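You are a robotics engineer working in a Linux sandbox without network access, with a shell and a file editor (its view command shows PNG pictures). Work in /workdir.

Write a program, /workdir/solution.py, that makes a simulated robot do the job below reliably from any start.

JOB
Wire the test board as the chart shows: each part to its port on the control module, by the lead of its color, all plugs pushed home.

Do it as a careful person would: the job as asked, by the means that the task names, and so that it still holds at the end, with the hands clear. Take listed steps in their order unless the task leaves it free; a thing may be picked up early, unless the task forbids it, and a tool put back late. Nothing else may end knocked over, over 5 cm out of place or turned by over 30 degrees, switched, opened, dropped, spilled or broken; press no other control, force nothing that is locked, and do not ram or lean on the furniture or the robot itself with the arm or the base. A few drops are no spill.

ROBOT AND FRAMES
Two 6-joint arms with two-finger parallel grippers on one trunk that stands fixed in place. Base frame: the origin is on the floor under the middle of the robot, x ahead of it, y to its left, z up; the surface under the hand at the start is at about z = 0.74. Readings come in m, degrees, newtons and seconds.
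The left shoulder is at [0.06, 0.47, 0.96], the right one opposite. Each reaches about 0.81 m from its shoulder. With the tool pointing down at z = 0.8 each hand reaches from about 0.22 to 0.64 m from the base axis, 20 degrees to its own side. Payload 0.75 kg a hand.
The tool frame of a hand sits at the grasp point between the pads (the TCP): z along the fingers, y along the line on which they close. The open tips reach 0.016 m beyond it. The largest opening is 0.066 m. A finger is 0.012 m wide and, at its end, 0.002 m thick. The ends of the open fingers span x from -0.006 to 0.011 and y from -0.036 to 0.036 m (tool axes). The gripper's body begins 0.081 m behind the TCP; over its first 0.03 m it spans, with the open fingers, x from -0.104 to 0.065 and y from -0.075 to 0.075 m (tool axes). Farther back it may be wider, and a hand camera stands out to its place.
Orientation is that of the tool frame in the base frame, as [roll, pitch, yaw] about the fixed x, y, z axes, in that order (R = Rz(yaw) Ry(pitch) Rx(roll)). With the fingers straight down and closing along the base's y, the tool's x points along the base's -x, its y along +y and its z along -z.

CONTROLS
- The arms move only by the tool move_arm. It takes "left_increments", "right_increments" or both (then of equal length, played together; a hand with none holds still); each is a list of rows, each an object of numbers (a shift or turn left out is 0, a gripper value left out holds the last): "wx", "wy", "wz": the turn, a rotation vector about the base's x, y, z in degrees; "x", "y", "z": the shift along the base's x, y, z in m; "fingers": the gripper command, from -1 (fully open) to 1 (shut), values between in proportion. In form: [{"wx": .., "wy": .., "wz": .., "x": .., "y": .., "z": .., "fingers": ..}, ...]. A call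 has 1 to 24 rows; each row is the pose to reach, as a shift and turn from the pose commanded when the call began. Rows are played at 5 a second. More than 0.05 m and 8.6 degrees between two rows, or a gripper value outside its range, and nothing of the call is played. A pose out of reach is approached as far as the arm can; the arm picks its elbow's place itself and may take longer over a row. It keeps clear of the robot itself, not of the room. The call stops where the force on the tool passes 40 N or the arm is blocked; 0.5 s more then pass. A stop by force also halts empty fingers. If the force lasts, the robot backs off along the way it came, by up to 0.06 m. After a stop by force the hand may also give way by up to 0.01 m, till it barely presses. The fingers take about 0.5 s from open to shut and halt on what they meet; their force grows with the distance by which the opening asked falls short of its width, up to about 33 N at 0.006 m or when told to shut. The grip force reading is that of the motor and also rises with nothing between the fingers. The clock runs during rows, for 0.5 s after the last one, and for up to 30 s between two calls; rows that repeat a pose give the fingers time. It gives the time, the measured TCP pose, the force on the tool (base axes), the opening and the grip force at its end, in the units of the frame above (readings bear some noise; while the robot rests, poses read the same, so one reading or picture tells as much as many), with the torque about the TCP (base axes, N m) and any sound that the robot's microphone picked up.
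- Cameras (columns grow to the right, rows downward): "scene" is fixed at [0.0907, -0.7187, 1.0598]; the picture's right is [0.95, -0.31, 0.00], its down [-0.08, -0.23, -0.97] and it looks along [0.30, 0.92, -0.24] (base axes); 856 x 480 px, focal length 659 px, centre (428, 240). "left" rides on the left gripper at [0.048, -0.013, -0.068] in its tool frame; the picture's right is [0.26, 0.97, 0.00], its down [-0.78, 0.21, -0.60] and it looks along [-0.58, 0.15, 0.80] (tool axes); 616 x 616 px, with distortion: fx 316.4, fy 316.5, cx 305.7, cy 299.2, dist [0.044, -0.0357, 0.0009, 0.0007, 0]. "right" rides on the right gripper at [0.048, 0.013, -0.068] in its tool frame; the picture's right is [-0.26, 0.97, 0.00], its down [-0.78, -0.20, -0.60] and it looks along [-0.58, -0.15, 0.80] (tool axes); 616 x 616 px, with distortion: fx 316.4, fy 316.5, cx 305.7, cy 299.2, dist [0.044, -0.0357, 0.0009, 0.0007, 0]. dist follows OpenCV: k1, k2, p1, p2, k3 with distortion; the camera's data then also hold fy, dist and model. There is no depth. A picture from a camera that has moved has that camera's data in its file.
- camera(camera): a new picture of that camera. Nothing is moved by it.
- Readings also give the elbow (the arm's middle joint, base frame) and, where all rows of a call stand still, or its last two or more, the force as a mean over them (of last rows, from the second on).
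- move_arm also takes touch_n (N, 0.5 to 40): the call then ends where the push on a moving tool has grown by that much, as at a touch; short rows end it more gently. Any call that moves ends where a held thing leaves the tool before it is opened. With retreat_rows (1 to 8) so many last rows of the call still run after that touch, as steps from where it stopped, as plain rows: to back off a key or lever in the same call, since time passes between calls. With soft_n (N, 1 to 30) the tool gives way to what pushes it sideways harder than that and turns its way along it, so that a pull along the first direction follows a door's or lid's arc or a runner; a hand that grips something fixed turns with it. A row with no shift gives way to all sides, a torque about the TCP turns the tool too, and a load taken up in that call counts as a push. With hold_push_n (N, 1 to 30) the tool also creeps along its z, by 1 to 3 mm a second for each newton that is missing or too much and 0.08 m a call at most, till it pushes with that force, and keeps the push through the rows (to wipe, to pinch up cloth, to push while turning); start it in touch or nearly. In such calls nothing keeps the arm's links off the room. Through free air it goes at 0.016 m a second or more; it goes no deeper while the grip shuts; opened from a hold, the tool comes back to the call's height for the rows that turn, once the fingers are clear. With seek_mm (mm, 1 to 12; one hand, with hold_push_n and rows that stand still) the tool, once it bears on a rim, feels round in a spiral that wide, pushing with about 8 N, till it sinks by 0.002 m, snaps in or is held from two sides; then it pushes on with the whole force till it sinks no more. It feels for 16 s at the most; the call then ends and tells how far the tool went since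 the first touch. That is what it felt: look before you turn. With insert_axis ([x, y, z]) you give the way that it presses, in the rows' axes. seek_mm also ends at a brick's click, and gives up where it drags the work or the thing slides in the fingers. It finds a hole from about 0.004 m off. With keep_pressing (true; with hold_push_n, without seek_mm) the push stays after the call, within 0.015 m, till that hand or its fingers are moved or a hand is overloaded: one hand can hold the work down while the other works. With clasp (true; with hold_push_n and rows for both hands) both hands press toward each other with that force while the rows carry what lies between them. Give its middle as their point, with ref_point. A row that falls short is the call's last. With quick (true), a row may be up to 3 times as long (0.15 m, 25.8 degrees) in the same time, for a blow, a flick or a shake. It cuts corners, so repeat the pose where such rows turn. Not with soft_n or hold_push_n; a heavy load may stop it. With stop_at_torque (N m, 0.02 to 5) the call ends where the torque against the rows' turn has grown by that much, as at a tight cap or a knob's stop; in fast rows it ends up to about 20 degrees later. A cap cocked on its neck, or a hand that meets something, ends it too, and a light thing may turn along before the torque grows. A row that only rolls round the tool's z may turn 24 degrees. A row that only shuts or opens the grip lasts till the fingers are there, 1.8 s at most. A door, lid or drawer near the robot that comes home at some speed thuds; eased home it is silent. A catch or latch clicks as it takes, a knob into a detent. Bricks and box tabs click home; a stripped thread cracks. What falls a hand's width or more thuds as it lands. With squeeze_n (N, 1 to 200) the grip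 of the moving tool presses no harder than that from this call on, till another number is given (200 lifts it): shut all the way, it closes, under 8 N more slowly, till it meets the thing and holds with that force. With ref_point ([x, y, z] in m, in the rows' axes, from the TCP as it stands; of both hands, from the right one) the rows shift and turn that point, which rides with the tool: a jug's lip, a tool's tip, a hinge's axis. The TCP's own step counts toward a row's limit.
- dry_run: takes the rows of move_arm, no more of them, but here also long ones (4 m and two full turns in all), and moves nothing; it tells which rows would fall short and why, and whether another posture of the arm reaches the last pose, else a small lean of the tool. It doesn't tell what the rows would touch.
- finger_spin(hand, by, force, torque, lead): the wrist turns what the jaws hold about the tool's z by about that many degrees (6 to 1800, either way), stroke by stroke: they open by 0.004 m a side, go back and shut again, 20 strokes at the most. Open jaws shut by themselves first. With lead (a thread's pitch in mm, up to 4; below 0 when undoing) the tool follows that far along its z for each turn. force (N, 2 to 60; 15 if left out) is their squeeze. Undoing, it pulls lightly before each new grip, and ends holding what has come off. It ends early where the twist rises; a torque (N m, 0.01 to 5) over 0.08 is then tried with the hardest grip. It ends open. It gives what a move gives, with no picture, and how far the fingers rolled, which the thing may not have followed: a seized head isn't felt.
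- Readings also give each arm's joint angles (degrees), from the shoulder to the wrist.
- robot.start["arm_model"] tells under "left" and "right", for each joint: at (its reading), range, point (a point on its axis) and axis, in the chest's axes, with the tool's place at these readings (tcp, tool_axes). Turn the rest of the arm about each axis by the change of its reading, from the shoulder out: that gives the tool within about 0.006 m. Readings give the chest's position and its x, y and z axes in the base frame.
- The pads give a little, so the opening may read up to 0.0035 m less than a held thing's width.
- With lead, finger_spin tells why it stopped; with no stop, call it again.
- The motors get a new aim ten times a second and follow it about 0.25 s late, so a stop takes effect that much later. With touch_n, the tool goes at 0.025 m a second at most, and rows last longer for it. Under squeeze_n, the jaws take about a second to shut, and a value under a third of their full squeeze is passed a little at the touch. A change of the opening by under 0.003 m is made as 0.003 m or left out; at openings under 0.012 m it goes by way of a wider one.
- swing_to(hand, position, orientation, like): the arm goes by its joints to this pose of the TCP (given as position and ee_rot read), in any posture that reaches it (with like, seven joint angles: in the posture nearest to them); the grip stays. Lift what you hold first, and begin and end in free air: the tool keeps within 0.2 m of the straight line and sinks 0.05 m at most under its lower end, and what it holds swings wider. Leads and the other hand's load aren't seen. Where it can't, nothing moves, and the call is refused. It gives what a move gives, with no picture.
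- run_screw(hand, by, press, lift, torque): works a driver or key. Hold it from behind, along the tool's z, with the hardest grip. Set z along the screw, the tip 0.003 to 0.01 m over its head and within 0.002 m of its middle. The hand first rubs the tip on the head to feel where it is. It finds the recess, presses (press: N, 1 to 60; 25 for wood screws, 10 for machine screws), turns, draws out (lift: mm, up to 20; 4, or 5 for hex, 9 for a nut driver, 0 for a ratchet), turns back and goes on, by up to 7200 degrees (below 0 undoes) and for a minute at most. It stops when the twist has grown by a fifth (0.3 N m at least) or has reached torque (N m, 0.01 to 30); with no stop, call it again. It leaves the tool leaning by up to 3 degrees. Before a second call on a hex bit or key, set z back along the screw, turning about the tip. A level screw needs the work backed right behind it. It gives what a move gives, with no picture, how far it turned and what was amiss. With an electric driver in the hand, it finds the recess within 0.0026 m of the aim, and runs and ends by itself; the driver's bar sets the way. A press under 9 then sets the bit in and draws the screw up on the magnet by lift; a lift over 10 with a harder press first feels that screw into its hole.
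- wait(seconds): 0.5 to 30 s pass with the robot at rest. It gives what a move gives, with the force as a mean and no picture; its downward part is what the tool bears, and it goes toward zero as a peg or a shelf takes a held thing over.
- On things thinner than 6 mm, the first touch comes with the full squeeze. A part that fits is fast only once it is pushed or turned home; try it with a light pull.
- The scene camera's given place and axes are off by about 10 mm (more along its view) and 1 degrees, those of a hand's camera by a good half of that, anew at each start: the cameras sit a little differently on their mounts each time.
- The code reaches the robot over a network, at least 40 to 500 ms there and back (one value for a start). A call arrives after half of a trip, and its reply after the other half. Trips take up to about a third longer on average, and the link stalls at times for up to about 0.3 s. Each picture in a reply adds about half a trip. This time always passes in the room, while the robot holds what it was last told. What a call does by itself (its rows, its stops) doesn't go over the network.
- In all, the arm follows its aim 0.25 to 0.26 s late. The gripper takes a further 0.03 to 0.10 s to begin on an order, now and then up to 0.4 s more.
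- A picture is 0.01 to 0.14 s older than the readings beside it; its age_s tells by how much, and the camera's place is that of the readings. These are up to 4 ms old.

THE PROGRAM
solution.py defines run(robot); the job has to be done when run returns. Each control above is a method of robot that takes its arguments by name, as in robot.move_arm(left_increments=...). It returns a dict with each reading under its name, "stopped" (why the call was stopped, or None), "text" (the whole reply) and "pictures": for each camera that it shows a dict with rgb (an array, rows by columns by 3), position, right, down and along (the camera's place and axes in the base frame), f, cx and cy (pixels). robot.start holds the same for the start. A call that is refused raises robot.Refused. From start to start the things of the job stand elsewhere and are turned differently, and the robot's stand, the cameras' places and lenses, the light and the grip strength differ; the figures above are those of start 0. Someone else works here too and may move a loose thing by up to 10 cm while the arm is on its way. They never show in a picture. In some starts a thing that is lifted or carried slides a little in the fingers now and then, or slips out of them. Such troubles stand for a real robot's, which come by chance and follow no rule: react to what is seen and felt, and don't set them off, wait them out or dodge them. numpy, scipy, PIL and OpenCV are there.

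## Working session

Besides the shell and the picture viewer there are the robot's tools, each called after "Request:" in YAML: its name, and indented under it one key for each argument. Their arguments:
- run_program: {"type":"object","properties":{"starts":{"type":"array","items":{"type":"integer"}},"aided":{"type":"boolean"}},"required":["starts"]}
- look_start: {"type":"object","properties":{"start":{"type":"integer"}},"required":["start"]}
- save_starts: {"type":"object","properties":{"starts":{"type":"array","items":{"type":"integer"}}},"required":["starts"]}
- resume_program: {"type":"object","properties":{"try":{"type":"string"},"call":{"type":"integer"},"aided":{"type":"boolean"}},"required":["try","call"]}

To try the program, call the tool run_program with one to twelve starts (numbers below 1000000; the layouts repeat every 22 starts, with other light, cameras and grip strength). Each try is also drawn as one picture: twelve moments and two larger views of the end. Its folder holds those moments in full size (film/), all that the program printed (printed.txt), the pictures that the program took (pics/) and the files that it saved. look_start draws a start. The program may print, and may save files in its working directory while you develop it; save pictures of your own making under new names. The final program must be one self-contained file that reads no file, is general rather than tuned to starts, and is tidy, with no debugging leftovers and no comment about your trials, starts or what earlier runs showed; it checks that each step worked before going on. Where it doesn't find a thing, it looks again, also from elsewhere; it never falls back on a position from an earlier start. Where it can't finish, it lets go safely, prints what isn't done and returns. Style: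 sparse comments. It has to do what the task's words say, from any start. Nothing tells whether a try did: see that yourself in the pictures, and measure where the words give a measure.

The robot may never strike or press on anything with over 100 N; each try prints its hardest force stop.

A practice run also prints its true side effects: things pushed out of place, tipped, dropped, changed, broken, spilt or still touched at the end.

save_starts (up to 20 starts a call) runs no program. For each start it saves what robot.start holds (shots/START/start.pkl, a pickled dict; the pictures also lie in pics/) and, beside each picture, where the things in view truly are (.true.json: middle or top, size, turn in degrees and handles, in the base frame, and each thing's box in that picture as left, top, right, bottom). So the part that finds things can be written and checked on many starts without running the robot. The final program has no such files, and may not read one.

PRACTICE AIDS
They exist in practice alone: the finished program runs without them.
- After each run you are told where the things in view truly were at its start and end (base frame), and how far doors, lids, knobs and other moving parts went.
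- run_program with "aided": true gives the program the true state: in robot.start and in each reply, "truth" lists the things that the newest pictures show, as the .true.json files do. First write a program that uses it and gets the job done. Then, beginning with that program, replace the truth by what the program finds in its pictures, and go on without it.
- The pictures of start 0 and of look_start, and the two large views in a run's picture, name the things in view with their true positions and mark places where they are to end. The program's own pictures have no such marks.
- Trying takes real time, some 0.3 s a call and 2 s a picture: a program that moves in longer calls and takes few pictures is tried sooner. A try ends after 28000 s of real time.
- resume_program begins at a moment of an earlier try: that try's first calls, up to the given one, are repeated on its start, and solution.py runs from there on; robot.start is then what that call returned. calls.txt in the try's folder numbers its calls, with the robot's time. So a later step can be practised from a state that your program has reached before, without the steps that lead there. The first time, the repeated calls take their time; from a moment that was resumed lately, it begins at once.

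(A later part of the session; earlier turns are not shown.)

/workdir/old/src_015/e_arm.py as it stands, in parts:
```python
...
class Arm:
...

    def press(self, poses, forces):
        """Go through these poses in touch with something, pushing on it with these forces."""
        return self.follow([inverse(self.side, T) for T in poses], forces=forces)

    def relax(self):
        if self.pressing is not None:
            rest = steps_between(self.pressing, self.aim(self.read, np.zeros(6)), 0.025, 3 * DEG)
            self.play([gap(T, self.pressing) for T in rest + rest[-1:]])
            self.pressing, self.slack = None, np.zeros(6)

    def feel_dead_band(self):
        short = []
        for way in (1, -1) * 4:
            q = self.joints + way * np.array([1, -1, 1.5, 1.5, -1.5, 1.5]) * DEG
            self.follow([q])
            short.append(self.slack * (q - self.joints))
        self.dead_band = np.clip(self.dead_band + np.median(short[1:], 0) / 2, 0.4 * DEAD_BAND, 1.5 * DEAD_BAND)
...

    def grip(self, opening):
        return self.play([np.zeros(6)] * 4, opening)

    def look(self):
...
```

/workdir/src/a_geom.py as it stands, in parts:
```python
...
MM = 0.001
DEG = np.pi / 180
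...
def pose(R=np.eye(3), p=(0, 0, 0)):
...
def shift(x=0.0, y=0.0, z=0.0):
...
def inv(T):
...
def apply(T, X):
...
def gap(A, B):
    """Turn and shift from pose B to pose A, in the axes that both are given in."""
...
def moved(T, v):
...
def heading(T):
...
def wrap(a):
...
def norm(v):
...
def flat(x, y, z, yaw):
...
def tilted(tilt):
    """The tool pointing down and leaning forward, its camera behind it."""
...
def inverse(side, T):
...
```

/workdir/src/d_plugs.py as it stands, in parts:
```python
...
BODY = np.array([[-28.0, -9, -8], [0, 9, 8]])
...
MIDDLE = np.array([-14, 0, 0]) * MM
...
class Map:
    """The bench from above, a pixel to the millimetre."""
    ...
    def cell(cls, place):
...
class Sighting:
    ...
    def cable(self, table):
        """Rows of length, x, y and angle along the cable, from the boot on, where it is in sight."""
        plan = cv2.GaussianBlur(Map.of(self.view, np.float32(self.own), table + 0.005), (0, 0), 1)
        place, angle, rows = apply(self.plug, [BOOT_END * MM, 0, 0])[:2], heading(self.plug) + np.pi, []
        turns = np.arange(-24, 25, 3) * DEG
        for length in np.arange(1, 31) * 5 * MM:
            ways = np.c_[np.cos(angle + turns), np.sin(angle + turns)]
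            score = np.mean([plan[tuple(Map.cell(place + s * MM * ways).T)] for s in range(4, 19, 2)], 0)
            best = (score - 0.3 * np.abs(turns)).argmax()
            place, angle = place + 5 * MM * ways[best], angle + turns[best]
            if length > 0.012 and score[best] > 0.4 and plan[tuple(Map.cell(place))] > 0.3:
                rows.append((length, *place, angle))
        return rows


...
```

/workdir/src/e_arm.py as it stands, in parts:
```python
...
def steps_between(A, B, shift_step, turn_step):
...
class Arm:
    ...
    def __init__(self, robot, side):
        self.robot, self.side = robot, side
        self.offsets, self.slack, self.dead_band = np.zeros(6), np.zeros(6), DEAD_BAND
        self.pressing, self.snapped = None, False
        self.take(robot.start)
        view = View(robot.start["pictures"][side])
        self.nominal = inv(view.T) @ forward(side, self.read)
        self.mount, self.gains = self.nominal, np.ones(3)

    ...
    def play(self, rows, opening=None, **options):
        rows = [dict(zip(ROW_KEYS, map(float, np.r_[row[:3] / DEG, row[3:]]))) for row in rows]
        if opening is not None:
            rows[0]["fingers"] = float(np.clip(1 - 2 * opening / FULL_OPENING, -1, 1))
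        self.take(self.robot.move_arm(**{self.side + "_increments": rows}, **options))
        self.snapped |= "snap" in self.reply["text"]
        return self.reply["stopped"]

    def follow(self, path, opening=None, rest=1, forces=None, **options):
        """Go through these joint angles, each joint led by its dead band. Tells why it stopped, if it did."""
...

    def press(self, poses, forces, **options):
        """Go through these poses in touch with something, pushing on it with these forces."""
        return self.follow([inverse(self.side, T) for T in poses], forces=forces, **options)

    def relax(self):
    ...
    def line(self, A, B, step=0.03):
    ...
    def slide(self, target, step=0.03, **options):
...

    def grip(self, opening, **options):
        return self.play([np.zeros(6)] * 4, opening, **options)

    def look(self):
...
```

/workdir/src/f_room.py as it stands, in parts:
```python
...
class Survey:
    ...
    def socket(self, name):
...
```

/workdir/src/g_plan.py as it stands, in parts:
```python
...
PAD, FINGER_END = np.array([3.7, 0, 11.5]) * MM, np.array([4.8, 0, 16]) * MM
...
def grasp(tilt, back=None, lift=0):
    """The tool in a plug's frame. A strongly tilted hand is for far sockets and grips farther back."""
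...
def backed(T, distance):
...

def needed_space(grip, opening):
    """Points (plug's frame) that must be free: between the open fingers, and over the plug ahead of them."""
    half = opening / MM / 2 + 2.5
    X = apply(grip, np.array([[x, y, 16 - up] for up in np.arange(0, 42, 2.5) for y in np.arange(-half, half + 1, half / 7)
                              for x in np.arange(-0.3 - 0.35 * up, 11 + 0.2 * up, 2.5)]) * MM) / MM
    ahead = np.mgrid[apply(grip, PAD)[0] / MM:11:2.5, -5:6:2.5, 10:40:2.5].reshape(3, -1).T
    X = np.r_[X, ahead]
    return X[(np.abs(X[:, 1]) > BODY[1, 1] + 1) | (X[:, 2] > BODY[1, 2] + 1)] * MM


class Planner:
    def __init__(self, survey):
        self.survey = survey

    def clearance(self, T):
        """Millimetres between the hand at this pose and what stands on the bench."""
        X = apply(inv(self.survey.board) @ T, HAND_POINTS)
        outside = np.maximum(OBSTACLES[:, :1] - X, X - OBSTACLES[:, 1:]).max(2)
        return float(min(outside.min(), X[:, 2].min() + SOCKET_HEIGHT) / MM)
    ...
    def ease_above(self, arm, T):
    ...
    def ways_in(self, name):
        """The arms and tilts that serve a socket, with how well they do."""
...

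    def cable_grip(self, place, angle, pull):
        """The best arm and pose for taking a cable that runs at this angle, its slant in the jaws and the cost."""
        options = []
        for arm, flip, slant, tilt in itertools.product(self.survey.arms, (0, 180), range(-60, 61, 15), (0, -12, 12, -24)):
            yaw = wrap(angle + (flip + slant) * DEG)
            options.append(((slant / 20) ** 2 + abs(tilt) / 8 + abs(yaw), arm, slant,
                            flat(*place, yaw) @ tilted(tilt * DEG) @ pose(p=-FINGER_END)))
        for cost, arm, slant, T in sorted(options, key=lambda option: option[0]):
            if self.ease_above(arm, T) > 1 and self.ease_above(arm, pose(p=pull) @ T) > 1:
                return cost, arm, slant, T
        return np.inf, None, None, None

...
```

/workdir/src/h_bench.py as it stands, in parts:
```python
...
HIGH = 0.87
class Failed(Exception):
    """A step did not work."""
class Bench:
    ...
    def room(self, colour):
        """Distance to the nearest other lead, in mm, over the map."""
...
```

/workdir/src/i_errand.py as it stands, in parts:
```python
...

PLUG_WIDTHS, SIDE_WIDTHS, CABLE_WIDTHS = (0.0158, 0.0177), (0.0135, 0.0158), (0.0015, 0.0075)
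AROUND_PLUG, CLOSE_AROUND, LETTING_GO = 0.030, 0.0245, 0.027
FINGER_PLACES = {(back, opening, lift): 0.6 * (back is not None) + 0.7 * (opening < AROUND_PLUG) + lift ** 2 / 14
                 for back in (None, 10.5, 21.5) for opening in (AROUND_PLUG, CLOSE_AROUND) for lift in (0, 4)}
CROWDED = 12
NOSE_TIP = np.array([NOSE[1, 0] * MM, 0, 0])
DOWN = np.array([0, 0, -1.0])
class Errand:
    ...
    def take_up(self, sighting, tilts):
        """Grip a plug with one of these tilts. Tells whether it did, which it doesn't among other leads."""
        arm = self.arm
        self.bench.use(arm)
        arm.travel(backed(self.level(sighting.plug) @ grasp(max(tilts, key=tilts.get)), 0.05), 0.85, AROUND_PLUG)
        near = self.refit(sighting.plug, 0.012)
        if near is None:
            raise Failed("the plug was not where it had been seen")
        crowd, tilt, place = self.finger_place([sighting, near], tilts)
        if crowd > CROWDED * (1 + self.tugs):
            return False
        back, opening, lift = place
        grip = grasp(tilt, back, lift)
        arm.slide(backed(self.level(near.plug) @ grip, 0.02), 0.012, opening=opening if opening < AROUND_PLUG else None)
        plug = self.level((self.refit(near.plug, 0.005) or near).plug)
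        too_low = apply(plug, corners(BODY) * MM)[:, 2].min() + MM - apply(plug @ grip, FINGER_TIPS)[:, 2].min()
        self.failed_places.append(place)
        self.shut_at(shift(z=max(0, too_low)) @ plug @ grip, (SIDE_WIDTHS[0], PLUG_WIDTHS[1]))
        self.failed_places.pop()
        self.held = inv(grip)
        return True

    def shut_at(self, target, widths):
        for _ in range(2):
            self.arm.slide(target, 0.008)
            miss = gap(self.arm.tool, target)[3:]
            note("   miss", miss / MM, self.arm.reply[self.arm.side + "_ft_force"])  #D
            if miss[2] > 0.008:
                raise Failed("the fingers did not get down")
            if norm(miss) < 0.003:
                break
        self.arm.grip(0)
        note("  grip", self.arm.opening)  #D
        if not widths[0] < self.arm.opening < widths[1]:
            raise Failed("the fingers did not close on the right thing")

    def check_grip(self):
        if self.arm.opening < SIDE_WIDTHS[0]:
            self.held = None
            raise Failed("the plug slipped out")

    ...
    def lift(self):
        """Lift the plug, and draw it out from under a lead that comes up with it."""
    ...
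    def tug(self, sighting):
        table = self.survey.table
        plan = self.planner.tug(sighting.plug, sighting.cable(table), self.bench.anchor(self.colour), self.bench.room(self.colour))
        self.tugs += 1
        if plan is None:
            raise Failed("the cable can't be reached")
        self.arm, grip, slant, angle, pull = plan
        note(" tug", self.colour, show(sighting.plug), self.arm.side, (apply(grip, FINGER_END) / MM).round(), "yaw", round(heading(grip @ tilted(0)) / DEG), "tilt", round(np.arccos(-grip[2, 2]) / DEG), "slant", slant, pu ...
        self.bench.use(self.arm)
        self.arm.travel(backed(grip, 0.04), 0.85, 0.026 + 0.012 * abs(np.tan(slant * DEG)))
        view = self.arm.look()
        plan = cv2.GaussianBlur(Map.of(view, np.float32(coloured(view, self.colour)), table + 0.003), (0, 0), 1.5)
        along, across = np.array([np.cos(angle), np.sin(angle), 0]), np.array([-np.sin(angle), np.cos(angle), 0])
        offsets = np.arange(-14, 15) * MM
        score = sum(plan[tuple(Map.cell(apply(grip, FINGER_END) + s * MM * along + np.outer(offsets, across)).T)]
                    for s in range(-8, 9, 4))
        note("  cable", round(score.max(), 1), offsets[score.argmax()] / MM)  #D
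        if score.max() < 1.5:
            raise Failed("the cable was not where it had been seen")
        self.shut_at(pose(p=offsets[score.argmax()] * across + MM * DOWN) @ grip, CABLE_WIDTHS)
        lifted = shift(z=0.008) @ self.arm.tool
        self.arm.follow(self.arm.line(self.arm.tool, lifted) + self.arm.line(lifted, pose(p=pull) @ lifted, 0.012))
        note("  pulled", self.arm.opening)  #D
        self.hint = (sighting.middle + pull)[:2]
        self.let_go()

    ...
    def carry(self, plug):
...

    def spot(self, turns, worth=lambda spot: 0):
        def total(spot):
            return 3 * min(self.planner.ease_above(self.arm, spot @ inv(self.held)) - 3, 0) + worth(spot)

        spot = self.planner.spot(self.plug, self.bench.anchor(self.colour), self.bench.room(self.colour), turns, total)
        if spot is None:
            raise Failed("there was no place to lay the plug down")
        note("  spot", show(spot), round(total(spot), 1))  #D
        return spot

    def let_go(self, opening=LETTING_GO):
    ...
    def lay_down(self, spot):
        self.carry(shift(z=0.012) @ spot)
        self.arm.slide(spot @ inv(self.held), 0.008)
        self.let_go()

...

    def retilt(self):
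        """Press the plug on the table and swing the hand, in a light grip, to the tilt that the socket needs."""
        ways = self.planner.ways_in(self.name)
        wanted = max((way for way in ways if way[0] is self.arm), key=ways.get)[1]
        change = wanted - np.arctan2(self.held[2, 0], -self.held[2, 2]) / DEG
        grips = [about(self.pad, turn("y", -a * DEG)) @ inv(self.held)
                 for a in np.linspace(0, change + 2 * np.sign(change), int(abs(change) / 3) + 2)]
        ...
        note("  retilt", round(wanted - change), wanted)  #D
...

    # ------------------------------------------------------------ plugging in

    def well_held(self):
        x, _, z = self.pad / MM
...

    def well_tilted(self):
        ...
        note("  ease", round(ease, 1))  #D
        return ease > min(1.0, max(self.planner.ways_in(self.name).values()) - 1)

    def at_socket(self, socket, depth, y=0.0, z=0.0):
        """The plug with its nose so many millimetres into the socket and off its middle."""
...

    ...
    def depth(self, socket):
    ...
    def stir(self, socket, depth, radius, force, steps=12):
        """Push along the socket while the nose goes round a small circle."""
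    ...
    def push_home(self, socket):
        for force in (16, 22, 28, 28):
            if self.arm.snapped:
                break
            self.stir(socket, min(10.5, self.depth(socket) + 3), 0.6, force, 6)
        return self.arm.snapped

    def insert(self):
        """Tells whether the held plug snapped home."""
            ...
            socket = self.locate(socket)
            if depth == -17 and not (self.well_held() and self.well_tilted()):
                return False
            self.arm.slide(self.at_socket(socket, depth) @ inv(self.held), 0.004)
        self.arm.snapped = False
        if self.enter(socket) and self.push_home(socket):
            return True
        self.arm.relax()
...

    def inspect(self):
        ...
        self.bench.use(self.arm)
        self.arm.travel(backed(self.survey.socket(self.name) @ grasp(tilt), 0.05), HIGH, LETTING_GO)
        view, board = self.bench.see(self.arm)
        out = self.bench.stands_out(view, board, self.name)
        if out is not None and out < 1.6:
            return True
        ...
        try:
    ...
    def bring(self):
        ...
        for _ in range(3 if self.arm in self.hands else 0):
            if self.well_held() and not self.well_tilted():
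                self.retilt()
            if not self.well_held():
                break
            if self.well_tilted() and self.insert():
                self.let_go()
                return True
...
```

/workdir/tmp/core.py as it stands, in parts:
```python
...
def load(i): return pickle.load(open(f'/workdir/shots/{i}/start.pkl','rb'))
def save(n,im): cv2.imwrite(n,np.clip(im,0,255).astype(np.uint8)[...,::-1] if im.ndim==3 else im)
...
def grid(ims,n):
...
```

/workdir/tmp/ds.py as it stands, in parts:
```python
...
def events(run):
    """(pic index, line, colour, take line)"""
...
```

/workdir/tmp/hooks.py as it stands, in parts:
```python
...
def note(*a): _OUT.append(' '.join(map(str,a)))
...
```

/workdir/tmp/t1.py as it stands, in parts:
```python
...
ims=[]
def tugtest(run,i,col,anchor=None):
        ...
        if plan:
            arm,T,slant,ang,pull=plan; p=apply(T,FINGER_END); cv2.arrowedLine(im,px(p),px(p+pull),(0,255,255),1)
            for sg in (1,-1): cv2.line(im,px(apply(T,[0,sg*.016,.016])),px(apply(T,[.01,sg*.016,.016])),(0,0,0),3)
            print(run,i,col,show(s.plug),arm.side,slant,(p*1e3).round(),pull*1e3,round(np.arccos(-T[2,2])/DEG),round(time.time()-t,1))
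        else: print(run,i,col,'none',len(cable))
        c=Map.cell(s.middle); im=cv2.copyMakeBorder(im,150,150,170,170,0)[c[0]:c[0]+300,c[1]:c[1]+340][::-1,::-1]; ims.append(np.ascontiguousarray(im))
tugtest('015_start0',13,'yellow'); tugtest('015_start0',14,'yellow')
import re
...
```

View /workdir/tmp/v.png

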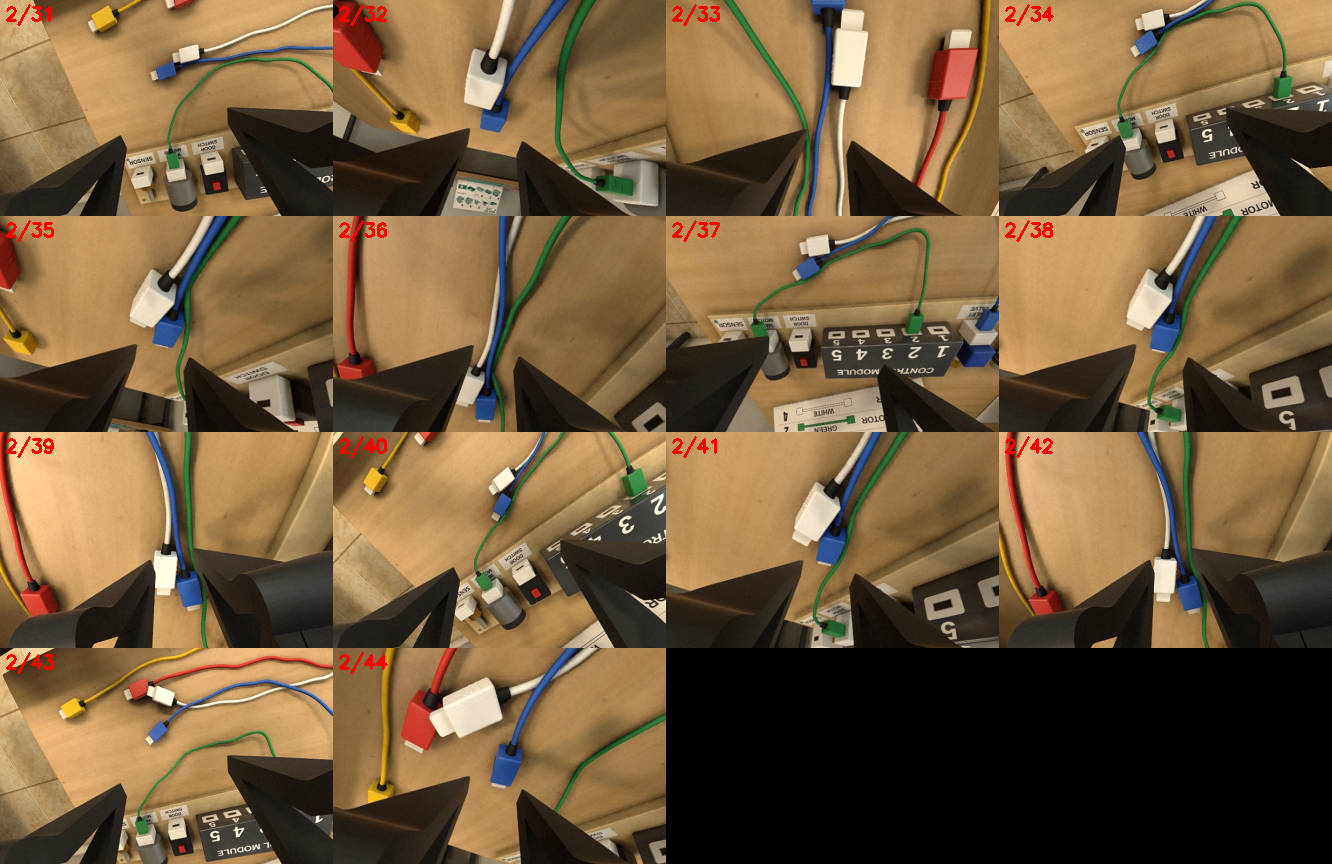

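```bash
cd /workdir && python3 tmp/tr.py 016_start2 284 299 | grep -v "pad\|draped\|checkpoint" | cut -c1-150; grep -h "  check " runs/016_start*/trace.txt | sed 's/array//; s/  */ /g' | awk '{print}' | cut -c1-100 | python3 -c "
import sys,re
for l in sys.stdin:
    v=re.findall(r'-?\d+\.?\d*',l.split('(',1)[1]) if '(' in l else None
    print(l.split('(')[0][7:18].strip(), (v[0],v[5]) if v else l.strip(), end='; ')
"; python3 tmp/tr.py 016_start13 375 395 | cut -c1-150
```

```text
286/p72l  in hand 0.9 [(50, 58), (21, 21)] [ -0.1 -15.1 0.2 -0.6 -0.1 10.]
  ease 5.1
288/p73l  in hand 0.91 [(52, 59), (21, 21)] [-0. -0.5 0.1 0.2 0.1 0.1]
  board (133, 0.83, (15, 25)) plug [ 0.1 -0. 0.4 -37.2 1.7 -2.2]
  ease 5.0
290/p74l  in hand 0.87 [(48, 58), (21, 21)] [-0. -0. -0.1 -0.3 -0.1 0.2]
  board (147, 0.88, (7, 7)) plug [ -0.5 -0.3 -0. -24.3 -4.5 4.7]
292/p75l  in hand 0.91 [(51, 58), (21, 21)] [-0.1 0.2 -0.2 -0.4 -0.2 0.1]
  board (130, 0.89, (10, 10)) plug [ -0.3 0.1 -0. -19.8 -0.2 2.2]
  press 5 [2. 0. 0.3] [ 0.4 -0.1 -0.3] [-9.5, 6.0, 1.7] 64.0
  press 6 [ 4.3 -0.3 0.6] [ 0.4 -0.2 -0.2] [-10.0, 7.2, -0.3] 64.3
  [call 296] heard: snap
  press 11 [ 8.8 -0.1 0.6] [ 0.5 -0.5 -0.6] [-13.9, 6.2, -0.7] 64.7
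 SEATED white port 4 601
heater ('1.0', '-0.2'); inlet valve ('0.69', '-0.6'); port 1 ('0.94', '-0.1'); port 2 ('0.88', '0.2'); port 3 ('0.92', '0.4'); port 4 ('0.93', '-0.2'); port 5 ('1.0', '0.1'); door switch ('1.0', '1.2'); wash motor ('0.97', '0.2'); sensor ('0.81', '0.1'); heater ('0.99', '-0.3'); inlet valve ('0.74', '-1.7'); port 1 ('0.94', '-0.3'); port 2 ('1.0', '0.'); port 3 ('0.94', '-0.2'); port 4 ('0.85', '-0.8'); port 5 ('0.91', '0.3'); door switch ('0.98', '0.4'); wash motor ('0.96', '0.5'); sensor ('0.78', '0.6'); heater ('0.99', '-0.3'); inlet valve ('0.78', '-1.5'); port 1 ('0.97', '-0.4'); port 2 ('1.0', '0.1'); port 3 ('0.98', '-0.2'); port 4 ('0.83', '-0.9'); port 5 ('0.9', '0.3'); door switch ('0.97', '0.4'); wash motor ('0.99', '0.7'); sensor ('0.75', '0.6'); heater ('0.99', '0.7'); inlet valve ('0.71', '-0.5'); port 1 ('0.9', '-0.3'); port 2 ('1.0', '0.3'); port 3 ('1.0', '0.3'); port 4 ('0.93', '-0.1'); port 5 ('0.94', '0.1'); door switch ('1.0', '1.3'); wash motor ('0.98', '0.1'); sensor ('0.8', '0.6'); heater ('1.0', '0.7'); inlet valve ('0.86', '-0.4'); port 1 ('0.87', '-0.1'); port 2 ('1.0', '0.2'); port 3 ('0.95', '0.2'); port 4 ('1.0', '-1.5'); port 5 ('0.99', '1.1'); door switch ('0.96', '0.1'); wash motor ('0.93', '0.1'); sensor ('0.86', '0.4'); heater ('0.88', '0.8'); inlet valve ('0.65', '-0.6'); port 1 ('0.94', '-0.1'); port 2 ('0.79', '-0.4'); port 3 ('0.86', '0.5'); port 4 ('0.92', '-0.6'); port 5 ('0.84', '-0.9'); door switch ('0.94', '0.2'); wash motor ('0.84', '1.1'); sensor ('0.85', '0.7'); heater ('1.0', '0.9'); inlet valve ('0.64', '-0.6'); port 1 ('0.92', '-0.4'); port 2 ('1.0', '-0.4'); port 3 ('1.0', '0.4'); port 4 ('1.0', '-0.3'); port 5 ('0.98', '-0.5'); door switch ('0.97', '1.2'); wash motor ('0.79', '0.3'); sensor ('0.89',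 '0.4'); 376/p99l  check heater (0.99, 101, [ 0.3, 0.4, 1.5, -0.3, -0.3, -0.2]
378/p100l  check inlet valve (0.74, 73, [ 0.5, 1.2, -2.2, -1.7, 0.9, -0.1]
  miss [-0.3 -6.5 12.6] [-16.6, 11.1, 20.2]
 FAILED blue inlet valve inspection the fingers did not get down
383/p101l  check port 1 (0.94, 96, [-0.4, 0.3, 1.3, -0.3, -0.1, -0.1]
385/p102l  check port 2 (1.0, 102, [-0., -0., 0.4, 0., 0.1, -0.2]
387/p103l  check port 3 (0.94, 95, [-0.3, -0., -0.4, -0.2, 0.1, 0.2]
390/p104r  check port 4 (0.85, 86, [ 0.3, 0.2, 2., -0.8, -0.1, 0.5]
392/p105r  check port 5 (0.91, 93, [ 0.3, -0.3, -0.6, 0.3, 0.4, -0.1]
394/p106r  check door switch (0.98, 100, [ 0.3, -0.6, -0.6, 0.4, 0.2, -0.2]
```

```bash
cd /workdir && python3 - <<'EOF'
import pickle,numpy as np,glob,re
# seated x of each plug over time, from truth
for d in sorted(glob.glob('runs/016_*')):
    L=pickle.load(open(d+'/log.pkl','rb')); H={}
    for i,(n,k,e) in enumerate(L):
        for t in e.get('truth',[]) if n=='camera' else []:
            c=t['centre'] if 'centre' in t else None
            if 'plug' in t['name'] and c and c[0]>.48 and abs(c[2]-.78)<.003 and abs(t['yaw']+90)<6 and (abs(c[0]-.49)<.004 or abs(c[0]-.54)<.004):
                key=(t['name'][:3],round(c[1]*200)); v=(round(c[0]*1e3),int(t['yaw']),t['tilt'])
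                if key not in H or H[key][-1]!=v: H.setdefault(key,[]).append(v)
    print(d[5:],' '.join(f"{k[0]}:{v[0][0]},{v[0][1]},{v[0][2]}>{v[-1][0]},{v[-1][1]},{v[-1][2]}" for k,v in H.items()))
EOF
grep -h "^  grip" runs/016*/trace.txt | sort | uniq -c | awk '{printf "%s:%s ",$3,$1}'; echo; grep -h "draped" runs/016*/trace.txt | sort -k2 -n | uniq -c | tail -5; grep -h "in hand" runs/016*/trace.txt | awk '{print $3}' | sort -n | head -12 | paste -sd' '
```

```text
016_start0 gre:490,-90,93>490,-91,92 gre:491,-90,91>491,-90,91 whi:491,-90,92>491,-91,91 whi:491,-90,91>491,-90,91 blu:491,-90,90>491,-91,90 blu:491,-89,90>491,-89,90 red:490,-90,89>490,-89,90 red:491,-90,91>491,-90,91 yel:491,-90,91>491,-89,91 yel:491,-90,91>491,-90,91
016_start13 gre:491,-90,89>491,-92,90 gre:491,-90,92>491,-89,91 blu:490,-89,91>490,-91,93 blu:491,-90,92>491,-89,91 whi:491,-90,89>491,-90,90 whi:490,-89,91>490,-88,91 yel:491,-90,92>491,-91,91 yel:491,-89,91>491,-91,91 red:490,-90,90>490,-88,90 red:491,-90,91>491,-90,91
016_start18 gre:540,-90,91>540,-92,91 gre:541,-91,89>541,-89,91 blu:541,-90,90>541,-91,91 blu:541,-90,91>541,-91,91 yel:541,-90,90>541,-90,90 yel:541,-87,90>540,-91,91 whi:541,-90,89>541,-90,90 whi:541,-91,90>541,-91,90 red:541,-90,91>541,-90,91 red:541,-91,90>541,-91,90
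016_start2 gre:491,-89,89>490,-92,90 gre:491,-90,91>491,-90,91 blu:491,-90,90>491,-91,90 blu:491,-90,90>491,-90,90 whi:491,-90,90>491,-90,91 whi:489,-90,92>489,-91,92 red:491,-90,91>491,-90,91 red:491,-90,91>491,-90,91 yel:491,-89,91>491,-89,91 yel:491,-89,90>491,-89,90
016_start5 blu:491,-90,93>491,-91,91 blu:490,-90,91>490,-87,91 gre:491,-89,91>491,-91,91 gre:491,-90,92>491,-89,92 red:490,-91,87>490,-89,89 red:491,-90,87>491,-90,87 whi:491,-90,88>491,-92,90 whi:491,-90,92>491,-90,92 yel:490,-91,93>490,-89,92 yel:490,-91,90>490,-91,90
016_start8 blu:541,-90,93>541,-90,91 blu:541,-90,93>541,-89,92 gre:541,-90,91>541,-91,91 gre:540,-90,93>540,-90,92 red:541,-90,88>541,-90,89 red:541,-90,91>541,-90,91 whi:541,-90,91>541,-90,91 whi:540,-91,92>540,-93,91 yel:541,-90,89>541,-89,90 yel:540,-87,91>540,-87,91
0.0016:1 0.0017:1 0.002:4 0.0022:2 0.0025:1 0.0026:2 0.0029:2 0.003:3 0.0032:1 0.005:1 0.0068:1 0.0167:5 0.0168:44 0.0169:11 0.017:16 0.0172:2 
      1   draped 11
      1   draped 20
      1   draped 38
      1   draped 52
      1   draped 56
0.64 0.7 0.71 0.71 0.73 0.73 0.75 0.75 0.75 0.75 0.76 0.76
```

```bash
cd /workdir && cat > tmp/snap.py <<'EOF'
import sys,re,glob
for f in sorted(glob.glob(f'/workdir/runs/{sys.argv[1]}*/trace.txt')):
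    out=[]; seq=[]; 
    for l in open(f):
        s=l.strip()
        if s.startswith('press '):
            v=re.findall(r'-?\d+\.?\d*',s); seq.append('%s:%s'%(v[0],v[1].rstrip('.')))
        if 'heard: snap' in s: seq.append('*')
        if s.startswith('SEATED'): out.append(' '.join(s.split()[2:-1])[:6].replace(' ','')+' '+' '.join(seq[1:])); seq=[]
    print(f.split('/')[-2]); print('   '+' | '.join(out))
EOF
python3 tmp/snap.py 016; python3 tmp/mv.py 3 0.7 016_start13:100,101,99
```

```text
016_start0
   washm 6:4.6 11:5.7 16:6.9 22:8.5 28:9.1 * 28:10.4 | port2 6:5.4 11:9.1 * 16:11.1 | sensor 6:1 6:0.8 6:1 5:1.3 6:4.1 11:6.6 * 16:10.4 | port4 11:7.3 * 16:11 | inlet 6:4.6 11:6 * 16:10.6 | port1 11:7.2 * 16:11.6 | heater 6:4 11:6.7 * 16:10.4 | port3 6:4.1 11:6.5 16:9 * 22:11.8 | doors 6:3.4 11:6.3 16:9.2 * 22:11.5 | port5 6:1.6 6:5.5 11:7.5 * 16:11.4
016_start13
   washm 6:4.1 11:6.4 16:8 * 22:11.6 | port2 6:5.7 11:7.4 * 16:11.6 | inlet 6:5.7 * 11:10.1 | port1 6:0.5 6:0.4 6:0.4 5:-0.2 6:-0.2 6:0 6:0.1 5:2.2 6:4.4 11:6 * 16:10.1 | sensor 6:5.3 11:8.3 * 16:11.3 | port4 6:3.8 11:6.1 * 16:10.3 | doors 6:3.3 11:6 16:7.7 * 22:10.7 | port5 6:4.9 11:6.6 * 16:10.8 | heater 6:5.2 11:7.9 * 16:10.6 | port3 6:5 11:6.5 16:7.6 * 22:11.3
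016_start18
   washm 6:3.3 11:6.2 * 16:10.5 | port2 6:5 11:7.5 * 16:11.9 | inlet 6:5 * 11:10.3 | port1 6:4.8 11:6.7 * 16:11.2 | doors 6:3.7 11:6.5 16:9.8 * 22:11.9 | port5 6:2.9 11:5.2 16:8 22:9.2 * 28:9.7 | sensor 6:4.7 11:8.1 * 16:11.4 | port4 6:3.8 11:6.8 * 16:10.9 | heater 6:4.8 11:7.3 * 16:11.8 | port3 6:5.9 11:10.3 * 16:11.9
016_start2
   washm 6:3.6 11:6.3 * 16:11.1 | port2 6:4 11:6.7 * 16:10.4 | inlet 6:4.7 11:6.1 * 16:10.4 | port1 6:5.1 11:8.9 * 16:11.1 | sensor 6:4.5 11:6.6 * 16:11 | port4 6:4.3 * 11:8.8 | heater 6:4.8 11:9.7 * 16:12.1 | port3 6:3.9 11:7.1 * 16:11 | doors 6:3.4 11:5.8 16:6.5 * 22:10.9 | port5 6:5.1 11:6.9 * 16:11.3
016_start5
   inlet 6:4.6 11:6.2 * 16:10.3 | port1 6:0.8 6:4.6 11:6.1 * 16:10.1 | washm 6:3.8 11:6.6 16:9.4 * 22:12.2 | port2 6:2.9 11:5.5 16:7 22:9.3 * 28:11.3 | heater 6:2.4 11:6.2 * 16:10.9 | port3 6:4.6 11:7.3 16:9.6 22:10.6 * 28:11.9 | sensor 6:4.9 11:6.3 16:9.3 * 22:10.9 | port4 6:4.7 11:6.7 * 16:10.5 | doors 6:4.5 11:5.2 16:6 * 22:10.1 | port5 6:4.2 11:6.1 * 16:10.4
016_start8
   inlet 6:4.4 11:6.6 16:9.8 * 22:10.9 | port1 6:3.3 11:5.9 16:7.6 * 22:11 | washm 6:5 11:7.5 * 16:11.3 | port2 6:1.1 6:1.1 6:3.3 11:6.2 16:7.2 * 22:11.2 | heater 6:6.2 11:10.8 * 16:12.3 | port3 6:4.6 11:7.2 * 16:11.1 | sensor 6:0.8 6:0.7 6:0.8 5:2.5 6:4.8 11:7 * 16:11.5 | port4 11:6.9 * 16:11.2 | doors 6:5.4 11:7.3 * 16:12.3 | port5 6:4.1 11:6.6 16:9.5 * 22:10.5
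```

View /workdir/tmp/v.png

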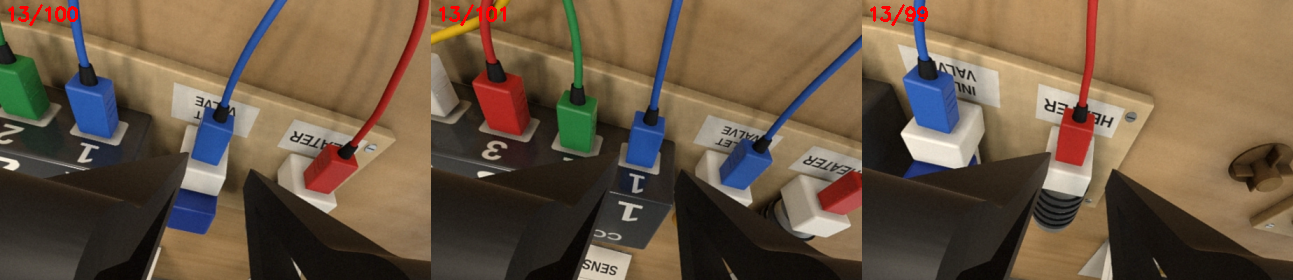

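```bash
cd /workdir && python3 - <<'EOF'
def sub(f,old,new):
    s=open(f).read(); assert s.count(old)==1,(f,old[:50],s.count(old)); open(f,'w').write(s.replace(old,new))
def between(f,a,b,new):
    s=open(f).read(); i=s.index(a); j=s.index(b,i); open(f,'w').write(s[:i]+new+s[j:])
G,E,I,D='src/g_plan.py','src/e_arm.py','src/i_errand.py','src/d_plugs.py'
between(G,'def needed_space','class Planner','''def finger_space(opening, height):
    """Points in and between the ends of the open fingers."""
    half = opening / MM / 2 + 2.5
    return np.array([[x, y, 16 - up] for up in np.arange(0, height, 2.5) for y in np.linspace(-half, half, 15)
                     for x in np.arange(-0.3 - 0.35 * up, 11 + 0.2 * up, 2.5)]) * MM


def needed_space(grip, opening):
    """Points (plug's frame) that must be free: between the open fingers, and over the plug ahead of them."""
    ahead = np.mgrid[apply(grip, PAD)[0] / MM:11:2.5, -5:6:2.5, 10:40:2.5].reshape(3, -1).T
    X = np.r_[apply(grip, finger_space(opening, 42)) / MM, ahead]
    return X[(np.abs(X[:, 1]) > BODY[1, 1] + 1) | (X[:, 2] > BODY[1, 2] + 1)] * MM


def around_cable(slant):
    return (0.016 + 0.010 * abs(np.sin(slant * DEG))) / np.cos(slant * DEG)


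''')
between(G,'    def cable_grip','    def spot(','''    def cable_grip(self, plug, place, angle, pull):
        """The cost, arm, pose and opening for taking a plug's cable where it runs at this angle."""
        options = []
        for arm, flip, slant, tilt in itertools.product(self.survey.arms, (0, 180), range(-60, 61, 15), (0, -12, 12, -24)):
            yaw = wrap(angle + (flip + slant) * DEG)
            options.append(((slant / 20) ** 2 + abs(tilt) / 8 + abs(yaw), arm,
                            flat(*place, yaw) @ tilted(tilt * DEG) @ pose(p=-FINGER_END), around_cable(slant)))
        for cost, arm, T, opening in sorted(options, key=lambda option: option[0]):
            if self.ease_above(arm, T) > 1 and self.ease_above(arm, pose(p=pull) @ T) > 1:
                X = apply(inv(plug) @ T, finger_space(opening + 0.008, 22)) / MM
                if not np.any(np.all((X > BODY[0] - [9, 4, 9]) & (X < BODY[1] + [14, 4, 4]), 1)):
                    return cost, arm, T, opening
        return np.inf, None, None, None

    def tug(self, plug, cable, anchor, room):
        """How to pull a cable, given as rows of length, x, y and angle, so that its plug comes to lie free."""
        def free(places, enough):
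            return np.minimum(room[tuple(Map.cell(places).T)], enough)

        middle, to_board = apply(plug, MIDDLE), inv(self.survey.board)
        angles, lengths = (grid.ravel() for grid in np.meshgrid(np.arange(0, 360, 20) * DEG, (0.04, 0.06, 0.08, 0.11)))
        pulls = np.c_[np.cos(angles), np.sin(angles), 0 * angles] * lengths[:, None]
        choices = []
        for length, x, y, angle in cable:
            place = np.array([x, y, self.survey.table])
            ends = place + pulls
            taut = np.minimum(1, norm(middle - place) / np.linalg.norm(middle - ends, axis=1, keepdims=True))
            trailing = ends + (middle - ends) * taut
            lands = trailing + np.exp(-(length / 0.06) ** 2) * (middle + pulls - trailing)
            x, y, _ = apply(to_board, lands).T
            astray = np.max([0.285 - lands[:, 0], 0.25 - ends[:, 0], x + 0.075, np.abs(y - 0.02) - 0.3, 0 * x], 0)
            if anchor is not None:
                reach = max(norm(place - anchor), 0.31 - length)
                astray += 3 * np.maximum(np.linalg.norm(ends - anchor, axis=1) - reach, 0)
            crossing = np.mean([free(start + s * (end - start), 10) for start, end in ((place, ends), (middle, lands))
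                                for s in (0.25, 0.5, 0.75, 1)], 0)
            worth = (free(lands, 36) + 5 * free(place, 16) + 2 * crossing - 800 * astray - 50 * lengths - 60 * length
                     - 40 * np.maximum(-np.cos(angles - angle) - 0.2, 0))
            choices.append((worth.max(), place, angle, pulls[worth.argmax()]))
        best, best_worth = None, -np.inf
        for worth, place, angle, pull in sorted(choices, key=lambda choice: -choice[0]):
            if worth < best_worth:
                break
            cost, *grip = self.cable_grip(plug, place, angle, pull)
            if worth - cost > best_worth:
                best, best_worth = (*grip, angle, pull), worth - cost
        return best

''')
sub(D,'np.arange(1, 31) * 5 * MM','np.arange(1, 41) * 5 * MM')
sub(E,'''        self.pressing, self.snapped = None, False
''','''        self.pressing, self.snapped, self.popped = None, False, False
''')
sub(E,'''        self.snapped |= "snap" in self.reply["text"]
''','''        self.snapped |= "snap" in self.reply["text"]
        self.popped |= "pop" in self.reply["text"]
''')
sub(E,'''    def press(self, poses, forces, **options):
        """Go through these poses in touch with something, pushing on it with these forces."""
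        return self.follow([inverse(self.side, T) for T in poses], forces=forces, **options)
''','''    def press(self, poses, forces):
        """Go through these poses in touch with something, pushing on it with these forces."""
        return self.follow([inverse(self.side, T) for T in poses], forces=forces)

    def reach(self, target):
        """Go slowly to a pose at which the hand may touch something. Tells by how much it is missed."""
        for _ in range(2):
            poses = steps_between(self.tool, target, 0.008, 6 * DEG)
            self.pressing = None
            self.press(poses, np.zeros((len(poses), 3)))
            miss = gap(self.tool, target)[3:]
            note("   miss", miss / MM, self.reply[self.side + "_ft_force"])  #D
            if norm(miss) < 0.003 or miss[2] > 0.003:
                break
        return miss
''')
sub(E,'''    def grip(self, opening, **options):
        return self.play([np.zeros(6)] * 4, opening, **options)
''','''    def grip(self, opening):
        return self.play([np.zeros(6)] * 4, opening)
''')
sub(I,'(0.0015, 0.0075)','(0.001, 0.0075)')
sub(I,'AROUND_PLUG, CLOSE_AROUND, LETTING_GO = 0.030, 0.0245, 0.027','AROUND_PLUG, CLOSE_AROUND, LETTING_GO, CAGE = 0.030, 0.0245, 0.027, 0.0205')
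sub(I,'CROWDED = 12','CROWDED = 35')
between(I,'    def shut_at','    def check_grip','''    def shut_at(self, target, widths):
        if self.arm.reach(target)[2] > 0.007:
            raise Failed("the fingers did not get down")
        self.arm.grip(0)
        note("  grip", self.arm.opening)  #D
        if not widths[0] < self.arm.opening < widths[1]:
            raise Failed("the fingers did not close on the right thing")

''')
sub(I,'self.arm, grip, slant, angle, pull = plan','self.arm, grip, opening, angle, pull = plan')
sub(I,'"slant", slant, pull','"opening", round(opening, 3), pull')
sub(I,'0.85, 0.026 + 0.012 * abs(np.tan(slant * DEG)))','0.85, opening)')
between(I,'        self.shut_at(pose(p=offsets','        note("  pulled"','''        grip = pose(p=offsets[score.argmax()] * across) @ grip
        self.arm.slide(backed(grip, 0.02), 0.01)
        self.shut_at(grip, CABLE_WIDTHS)
        arc = [pose(p=s * pull - height * DOWN) @ grip for s, height in ((0, 0), (0.05, 0.01), (0.3, 0.028), (0.9, 0.028), (1, 0.006))]
        self.arm.follow([q for A, B in zip(arc, arc[1:]) for q in self.arm.line(A, B, 0.012)])
''')
between(I,'    def retilt(self):','    # ------------------------------------------------------------ plugging in','''    def regrip(self):
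        """Set the plug down between barely open fingers, and grip it as its socket needs."""
        ways = self.planner.ways_in(self.name)
        grip = grasp(max((way for way in ways if way[0] is self.arm), key=ways.get)[1])
        halfway = moved(grip, gap(inv(self.held), grip) / 2)
        spot = self.spot(-heading(self.plug) / DEG * np.array([0, 0.25, 0.5, 0.75, 1]), lambda spot: 3 * min(
            min(self.planner.ease_above(self.arm, spot @ each) for each in (halfway, grip)) - 3, 0))
        note("  retilt", round(np.arctan2(self.held[2, 0], -self.held[2, 2]) / DEG), round(np.arccos(-grip[2, 2]) / DEG))  #D
        self.carry(shift(z=0.012) @ spot)
        self.arm.reach(spot @ inv(self.held))
        self.arm.grip(CAGE)
        self.held = None
        self.arm.slide(shift(z=0.002) @ spot @ grip, 0.004)
        self.shut_at(spot @ grip, PLUG_WIDTHS)
        self.held = inv(grip)
        self.lift()

''')
sub(I,'''        for force in (16, 22, 28, 28):
            if self.arm.snapped:
                break
            self.stir(socket, min(10.5, self.depth(socket) + 3), 0.6, force, 6)
        return self.arm.snapped
''','''        """Push harder and harder until the plug snaps in, and then on to the bottom."""
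        for force in (16, 22, 26, 28, 31):
            if not self.arm.snapped:
                self.stir(socket, min(10.5, self.depth(socket) + 3), 0.6, force, 6)
        if self.arm.snapped:
            self.stir(socket, 10.5, 0.3, 18, 5)
        return self.arm.snapped
''')
sub(I,'max(self.planner.ways_in(self.name).values()) - 1)','max(self.planner.ways_in(self.name).values()) - 1.3)')
sub(I,'''backed(self.survey.socket(self.name) @ grasp(tilt), 0.05), HIGH, LETTING_GO)''','''backed(self.survey.socket(self.name) @ grasp(tilt), 0.05), HIGH, AROUND_PLUG)''')
sub(I,'if out is not None and out < 1.6:','if out is not None and out < (1.3 if any(arm.popped for arm in self.survey.arms) else 2.6):')
sub(I,'''        self.arm.snapped = False
        try:
''','''        self.arm.slide(backed(plug @ grasp(tilt), 0.022), 0.01)
        self.arm.snapped = False
        try:
''')
sub(I,'''            if self.well_held() and not self.well_tilted():
                self.retilt()
            if not self.well_held():
                break
            if self.well_tilted() and self.insert():
''','''            if not self.ready():
                self.regrip()
            if self.ready() and self.insert():
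''')
between(I,'    def well_held','    def at_socket','''    def ready(self):
        """Whether the plug is held by its middle, and at a tilt with which the arm reaches its socket."""
        x, _, z = self.pad / MM
        ease = self.planner.ease(self.arm, self.survey.socket(self.name) @ inv(self.held))
        note("  pad", self.pad / MM, "ease", round(ease, 1))  #D
        return -24.5 < x < -8.5 and -5 < z < 6 and ease > min(1.0, max(self.planner.ways_in(self.name).values()) - 1.3)

''')
sub(I,'if depth == -17 and not (self.well_held() and self.well_tilted()):','if depth == -17 and not self.ready():')
sub(I,'''        self.arm.slide(spot @ inv(self.held), 0.008)
        self.let_go()''','''        self.arm.reach(spot @ inv(self.held))
        self.let_go()''')
sub(I,'if crowd > CROWDED * (1 + self.tugs):','if crowd > CROWDED * (1 + self.tugs) / (1 + 2 * self.failures):')
EOF
sed -i 's/arm,T,slant,ang,pull=plan/arm,T,slant,ang,pull=plan; slant=round(slant,3)/' tmp/t1.py
python3 - <<'EOF'
s=open('/workdir/tmp/t1.py').read()
s=s[:s.index("tugtest('015_start0',13")]+'''
for run in sorted(__import__('os').listdir('/workdir/runs')):
    if not run.startswith('016'): continue
    last=None
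    for i,l,take in events(run):
        if l.startswith('take'): last=i
        if l.startswith('tug') or "can't be" in l: tugtest(run,last,take.split()[1])
save('tmp/v.png',grid(ims[:24],6))
'''
s=s.replace("sg*.016,.016]","sg*slant/2,.016]").replace("ims.append(np.ascontiguousarray(im))","im=np.ascontiguousarray(im[30:270,45:295]); cv2.putText(im,f'{run[9:]}/{i} {col}',(3,14),0,.5,(255,255,255),1); ims.append(im)")
open('/workdir/tmp/t1.py','w').write(s)
EOF
python3 tmp/t1.py | cut -c1-120
```

```text
016_start0 17 green (389 253 744 | r0 p-0 h87) left 0.016 [387. 216. 736.] [-84.26 -70.71   0.  ] 0 0.0
016_start0 38 white (427 163 746 | r0 p5 h62) left 0.016 [408. 126. 736.] [-10.42 -59.09   0.  ] 0 0.0
016_start0 76 yellow (211 -169 745 | r-0 p-1 h-89) right 0.024 [ 209. -102.  737.] [110.   0.   0.] 24 0.3
016_start0 85 yellow (201 216 745 | r2 p0 h105) left 0.024 [218. 162. 736.] [103.37 -37.62   0.  ] 12 0.2
016_start13 57 white (277 47 742 | r1 p-1 h98) right 0.016 [281.  10. 734.] [ 10.42 -59.09   0.  ] 0 0.0
016_start13 81 red (213 177 743 | r0 p-1 h111) left 0.024 [227. 143. 734.] [75.18 27.36  0.  ] 12 0.1
016_start13 83 red (271 201 742 | r-0 p-0 h123) left 0.016 [290. 170. 734.] [45.96 38.57  0.  ] 0 0.0
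016_start18 22 blue (408 292 743 | r-0 p-1 h94) left 0.016 [412. 245. 733.] [40.  0.  0.] 0 0.0
016_start18 32 blue (428 -95 746 | r1 p-1 h-97) left 0.019 [431. -43. 734.] [45.96 38.57  0.  ] 24 0.2
016_start18 46 yellow (392 -38 743 | r0 p-1 h-100) left 0.019 [405.  33. 735.] [80.  0.  0.] 24 0.4
016_start18 71 yellow none 0
016_start18 73 yellow (348 207 745 | r-0 p-1 h92) left 0.016 [360. 106. 735.] [ 10.42 -59.09   0.  ] 0 0.0
016_start18 76 yellow (350 152 744 | r-2 p-1 h89) left 0.016 [349. 110. 735.] [-60.   0.   0.] 0 0.0
016_start2 31 blue (339 -122 740 | r4 p-9 h-88) left 0.016 [341. -50. 735.] [84.26 70.71  0.  ] 12 0.0
016_start2 34 blue (370 -73 741 | r-1 p-12 h-75) left 0.016 [351.  17. 735.] [-84.26  70.71   0.  ] 0 0.1
016_start2 37 blue (395 -49 741 | r2 p-8 h-69) right 0.016 [379. -10. 735.] [-80.   0.   0.] 0 0.0
016_start2 40 blue (396 -50 744 | r-1 p-5 h-66) right 0.016 [377.  -7. 735.] [-80.   0.   0.] 0 0.0
016_start2 65 white (269 87 744 | r0 p0 h94) right 0.016 [283.   7. 735.] [ 61.28 -51.42   0.  ] 0 0.0
016_start2 98 yellow (222 196 744 | r0 p-1 h112) left 0.016 [259. 117. 736.] [ 84.26 -70.71   0.  ] 0 0.1
016_start5 66 yellow (210 -108 744 | r1 p-1 h-92) right 0.024 [212. -41. 736.] [110.   0.   0.] 24 0.4
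016_start5 68 yellow (222 -108 751 | r-0 p-4 h-88) left 0.024 [221. -71. 736.] [80.  0.  0.] 24 0.3
016_start5 70 yellow (226 -107 745 | r-1 p1 h-87) right 0.024 [224. -55. 736.] [80.  0.  0.] 24 0.4
016_start5 84 yellow (225 290 744 | r-0 p-1 h116) left 0.019 [241. 256. 736.] [60.  0.  0.] 12 0.1
```

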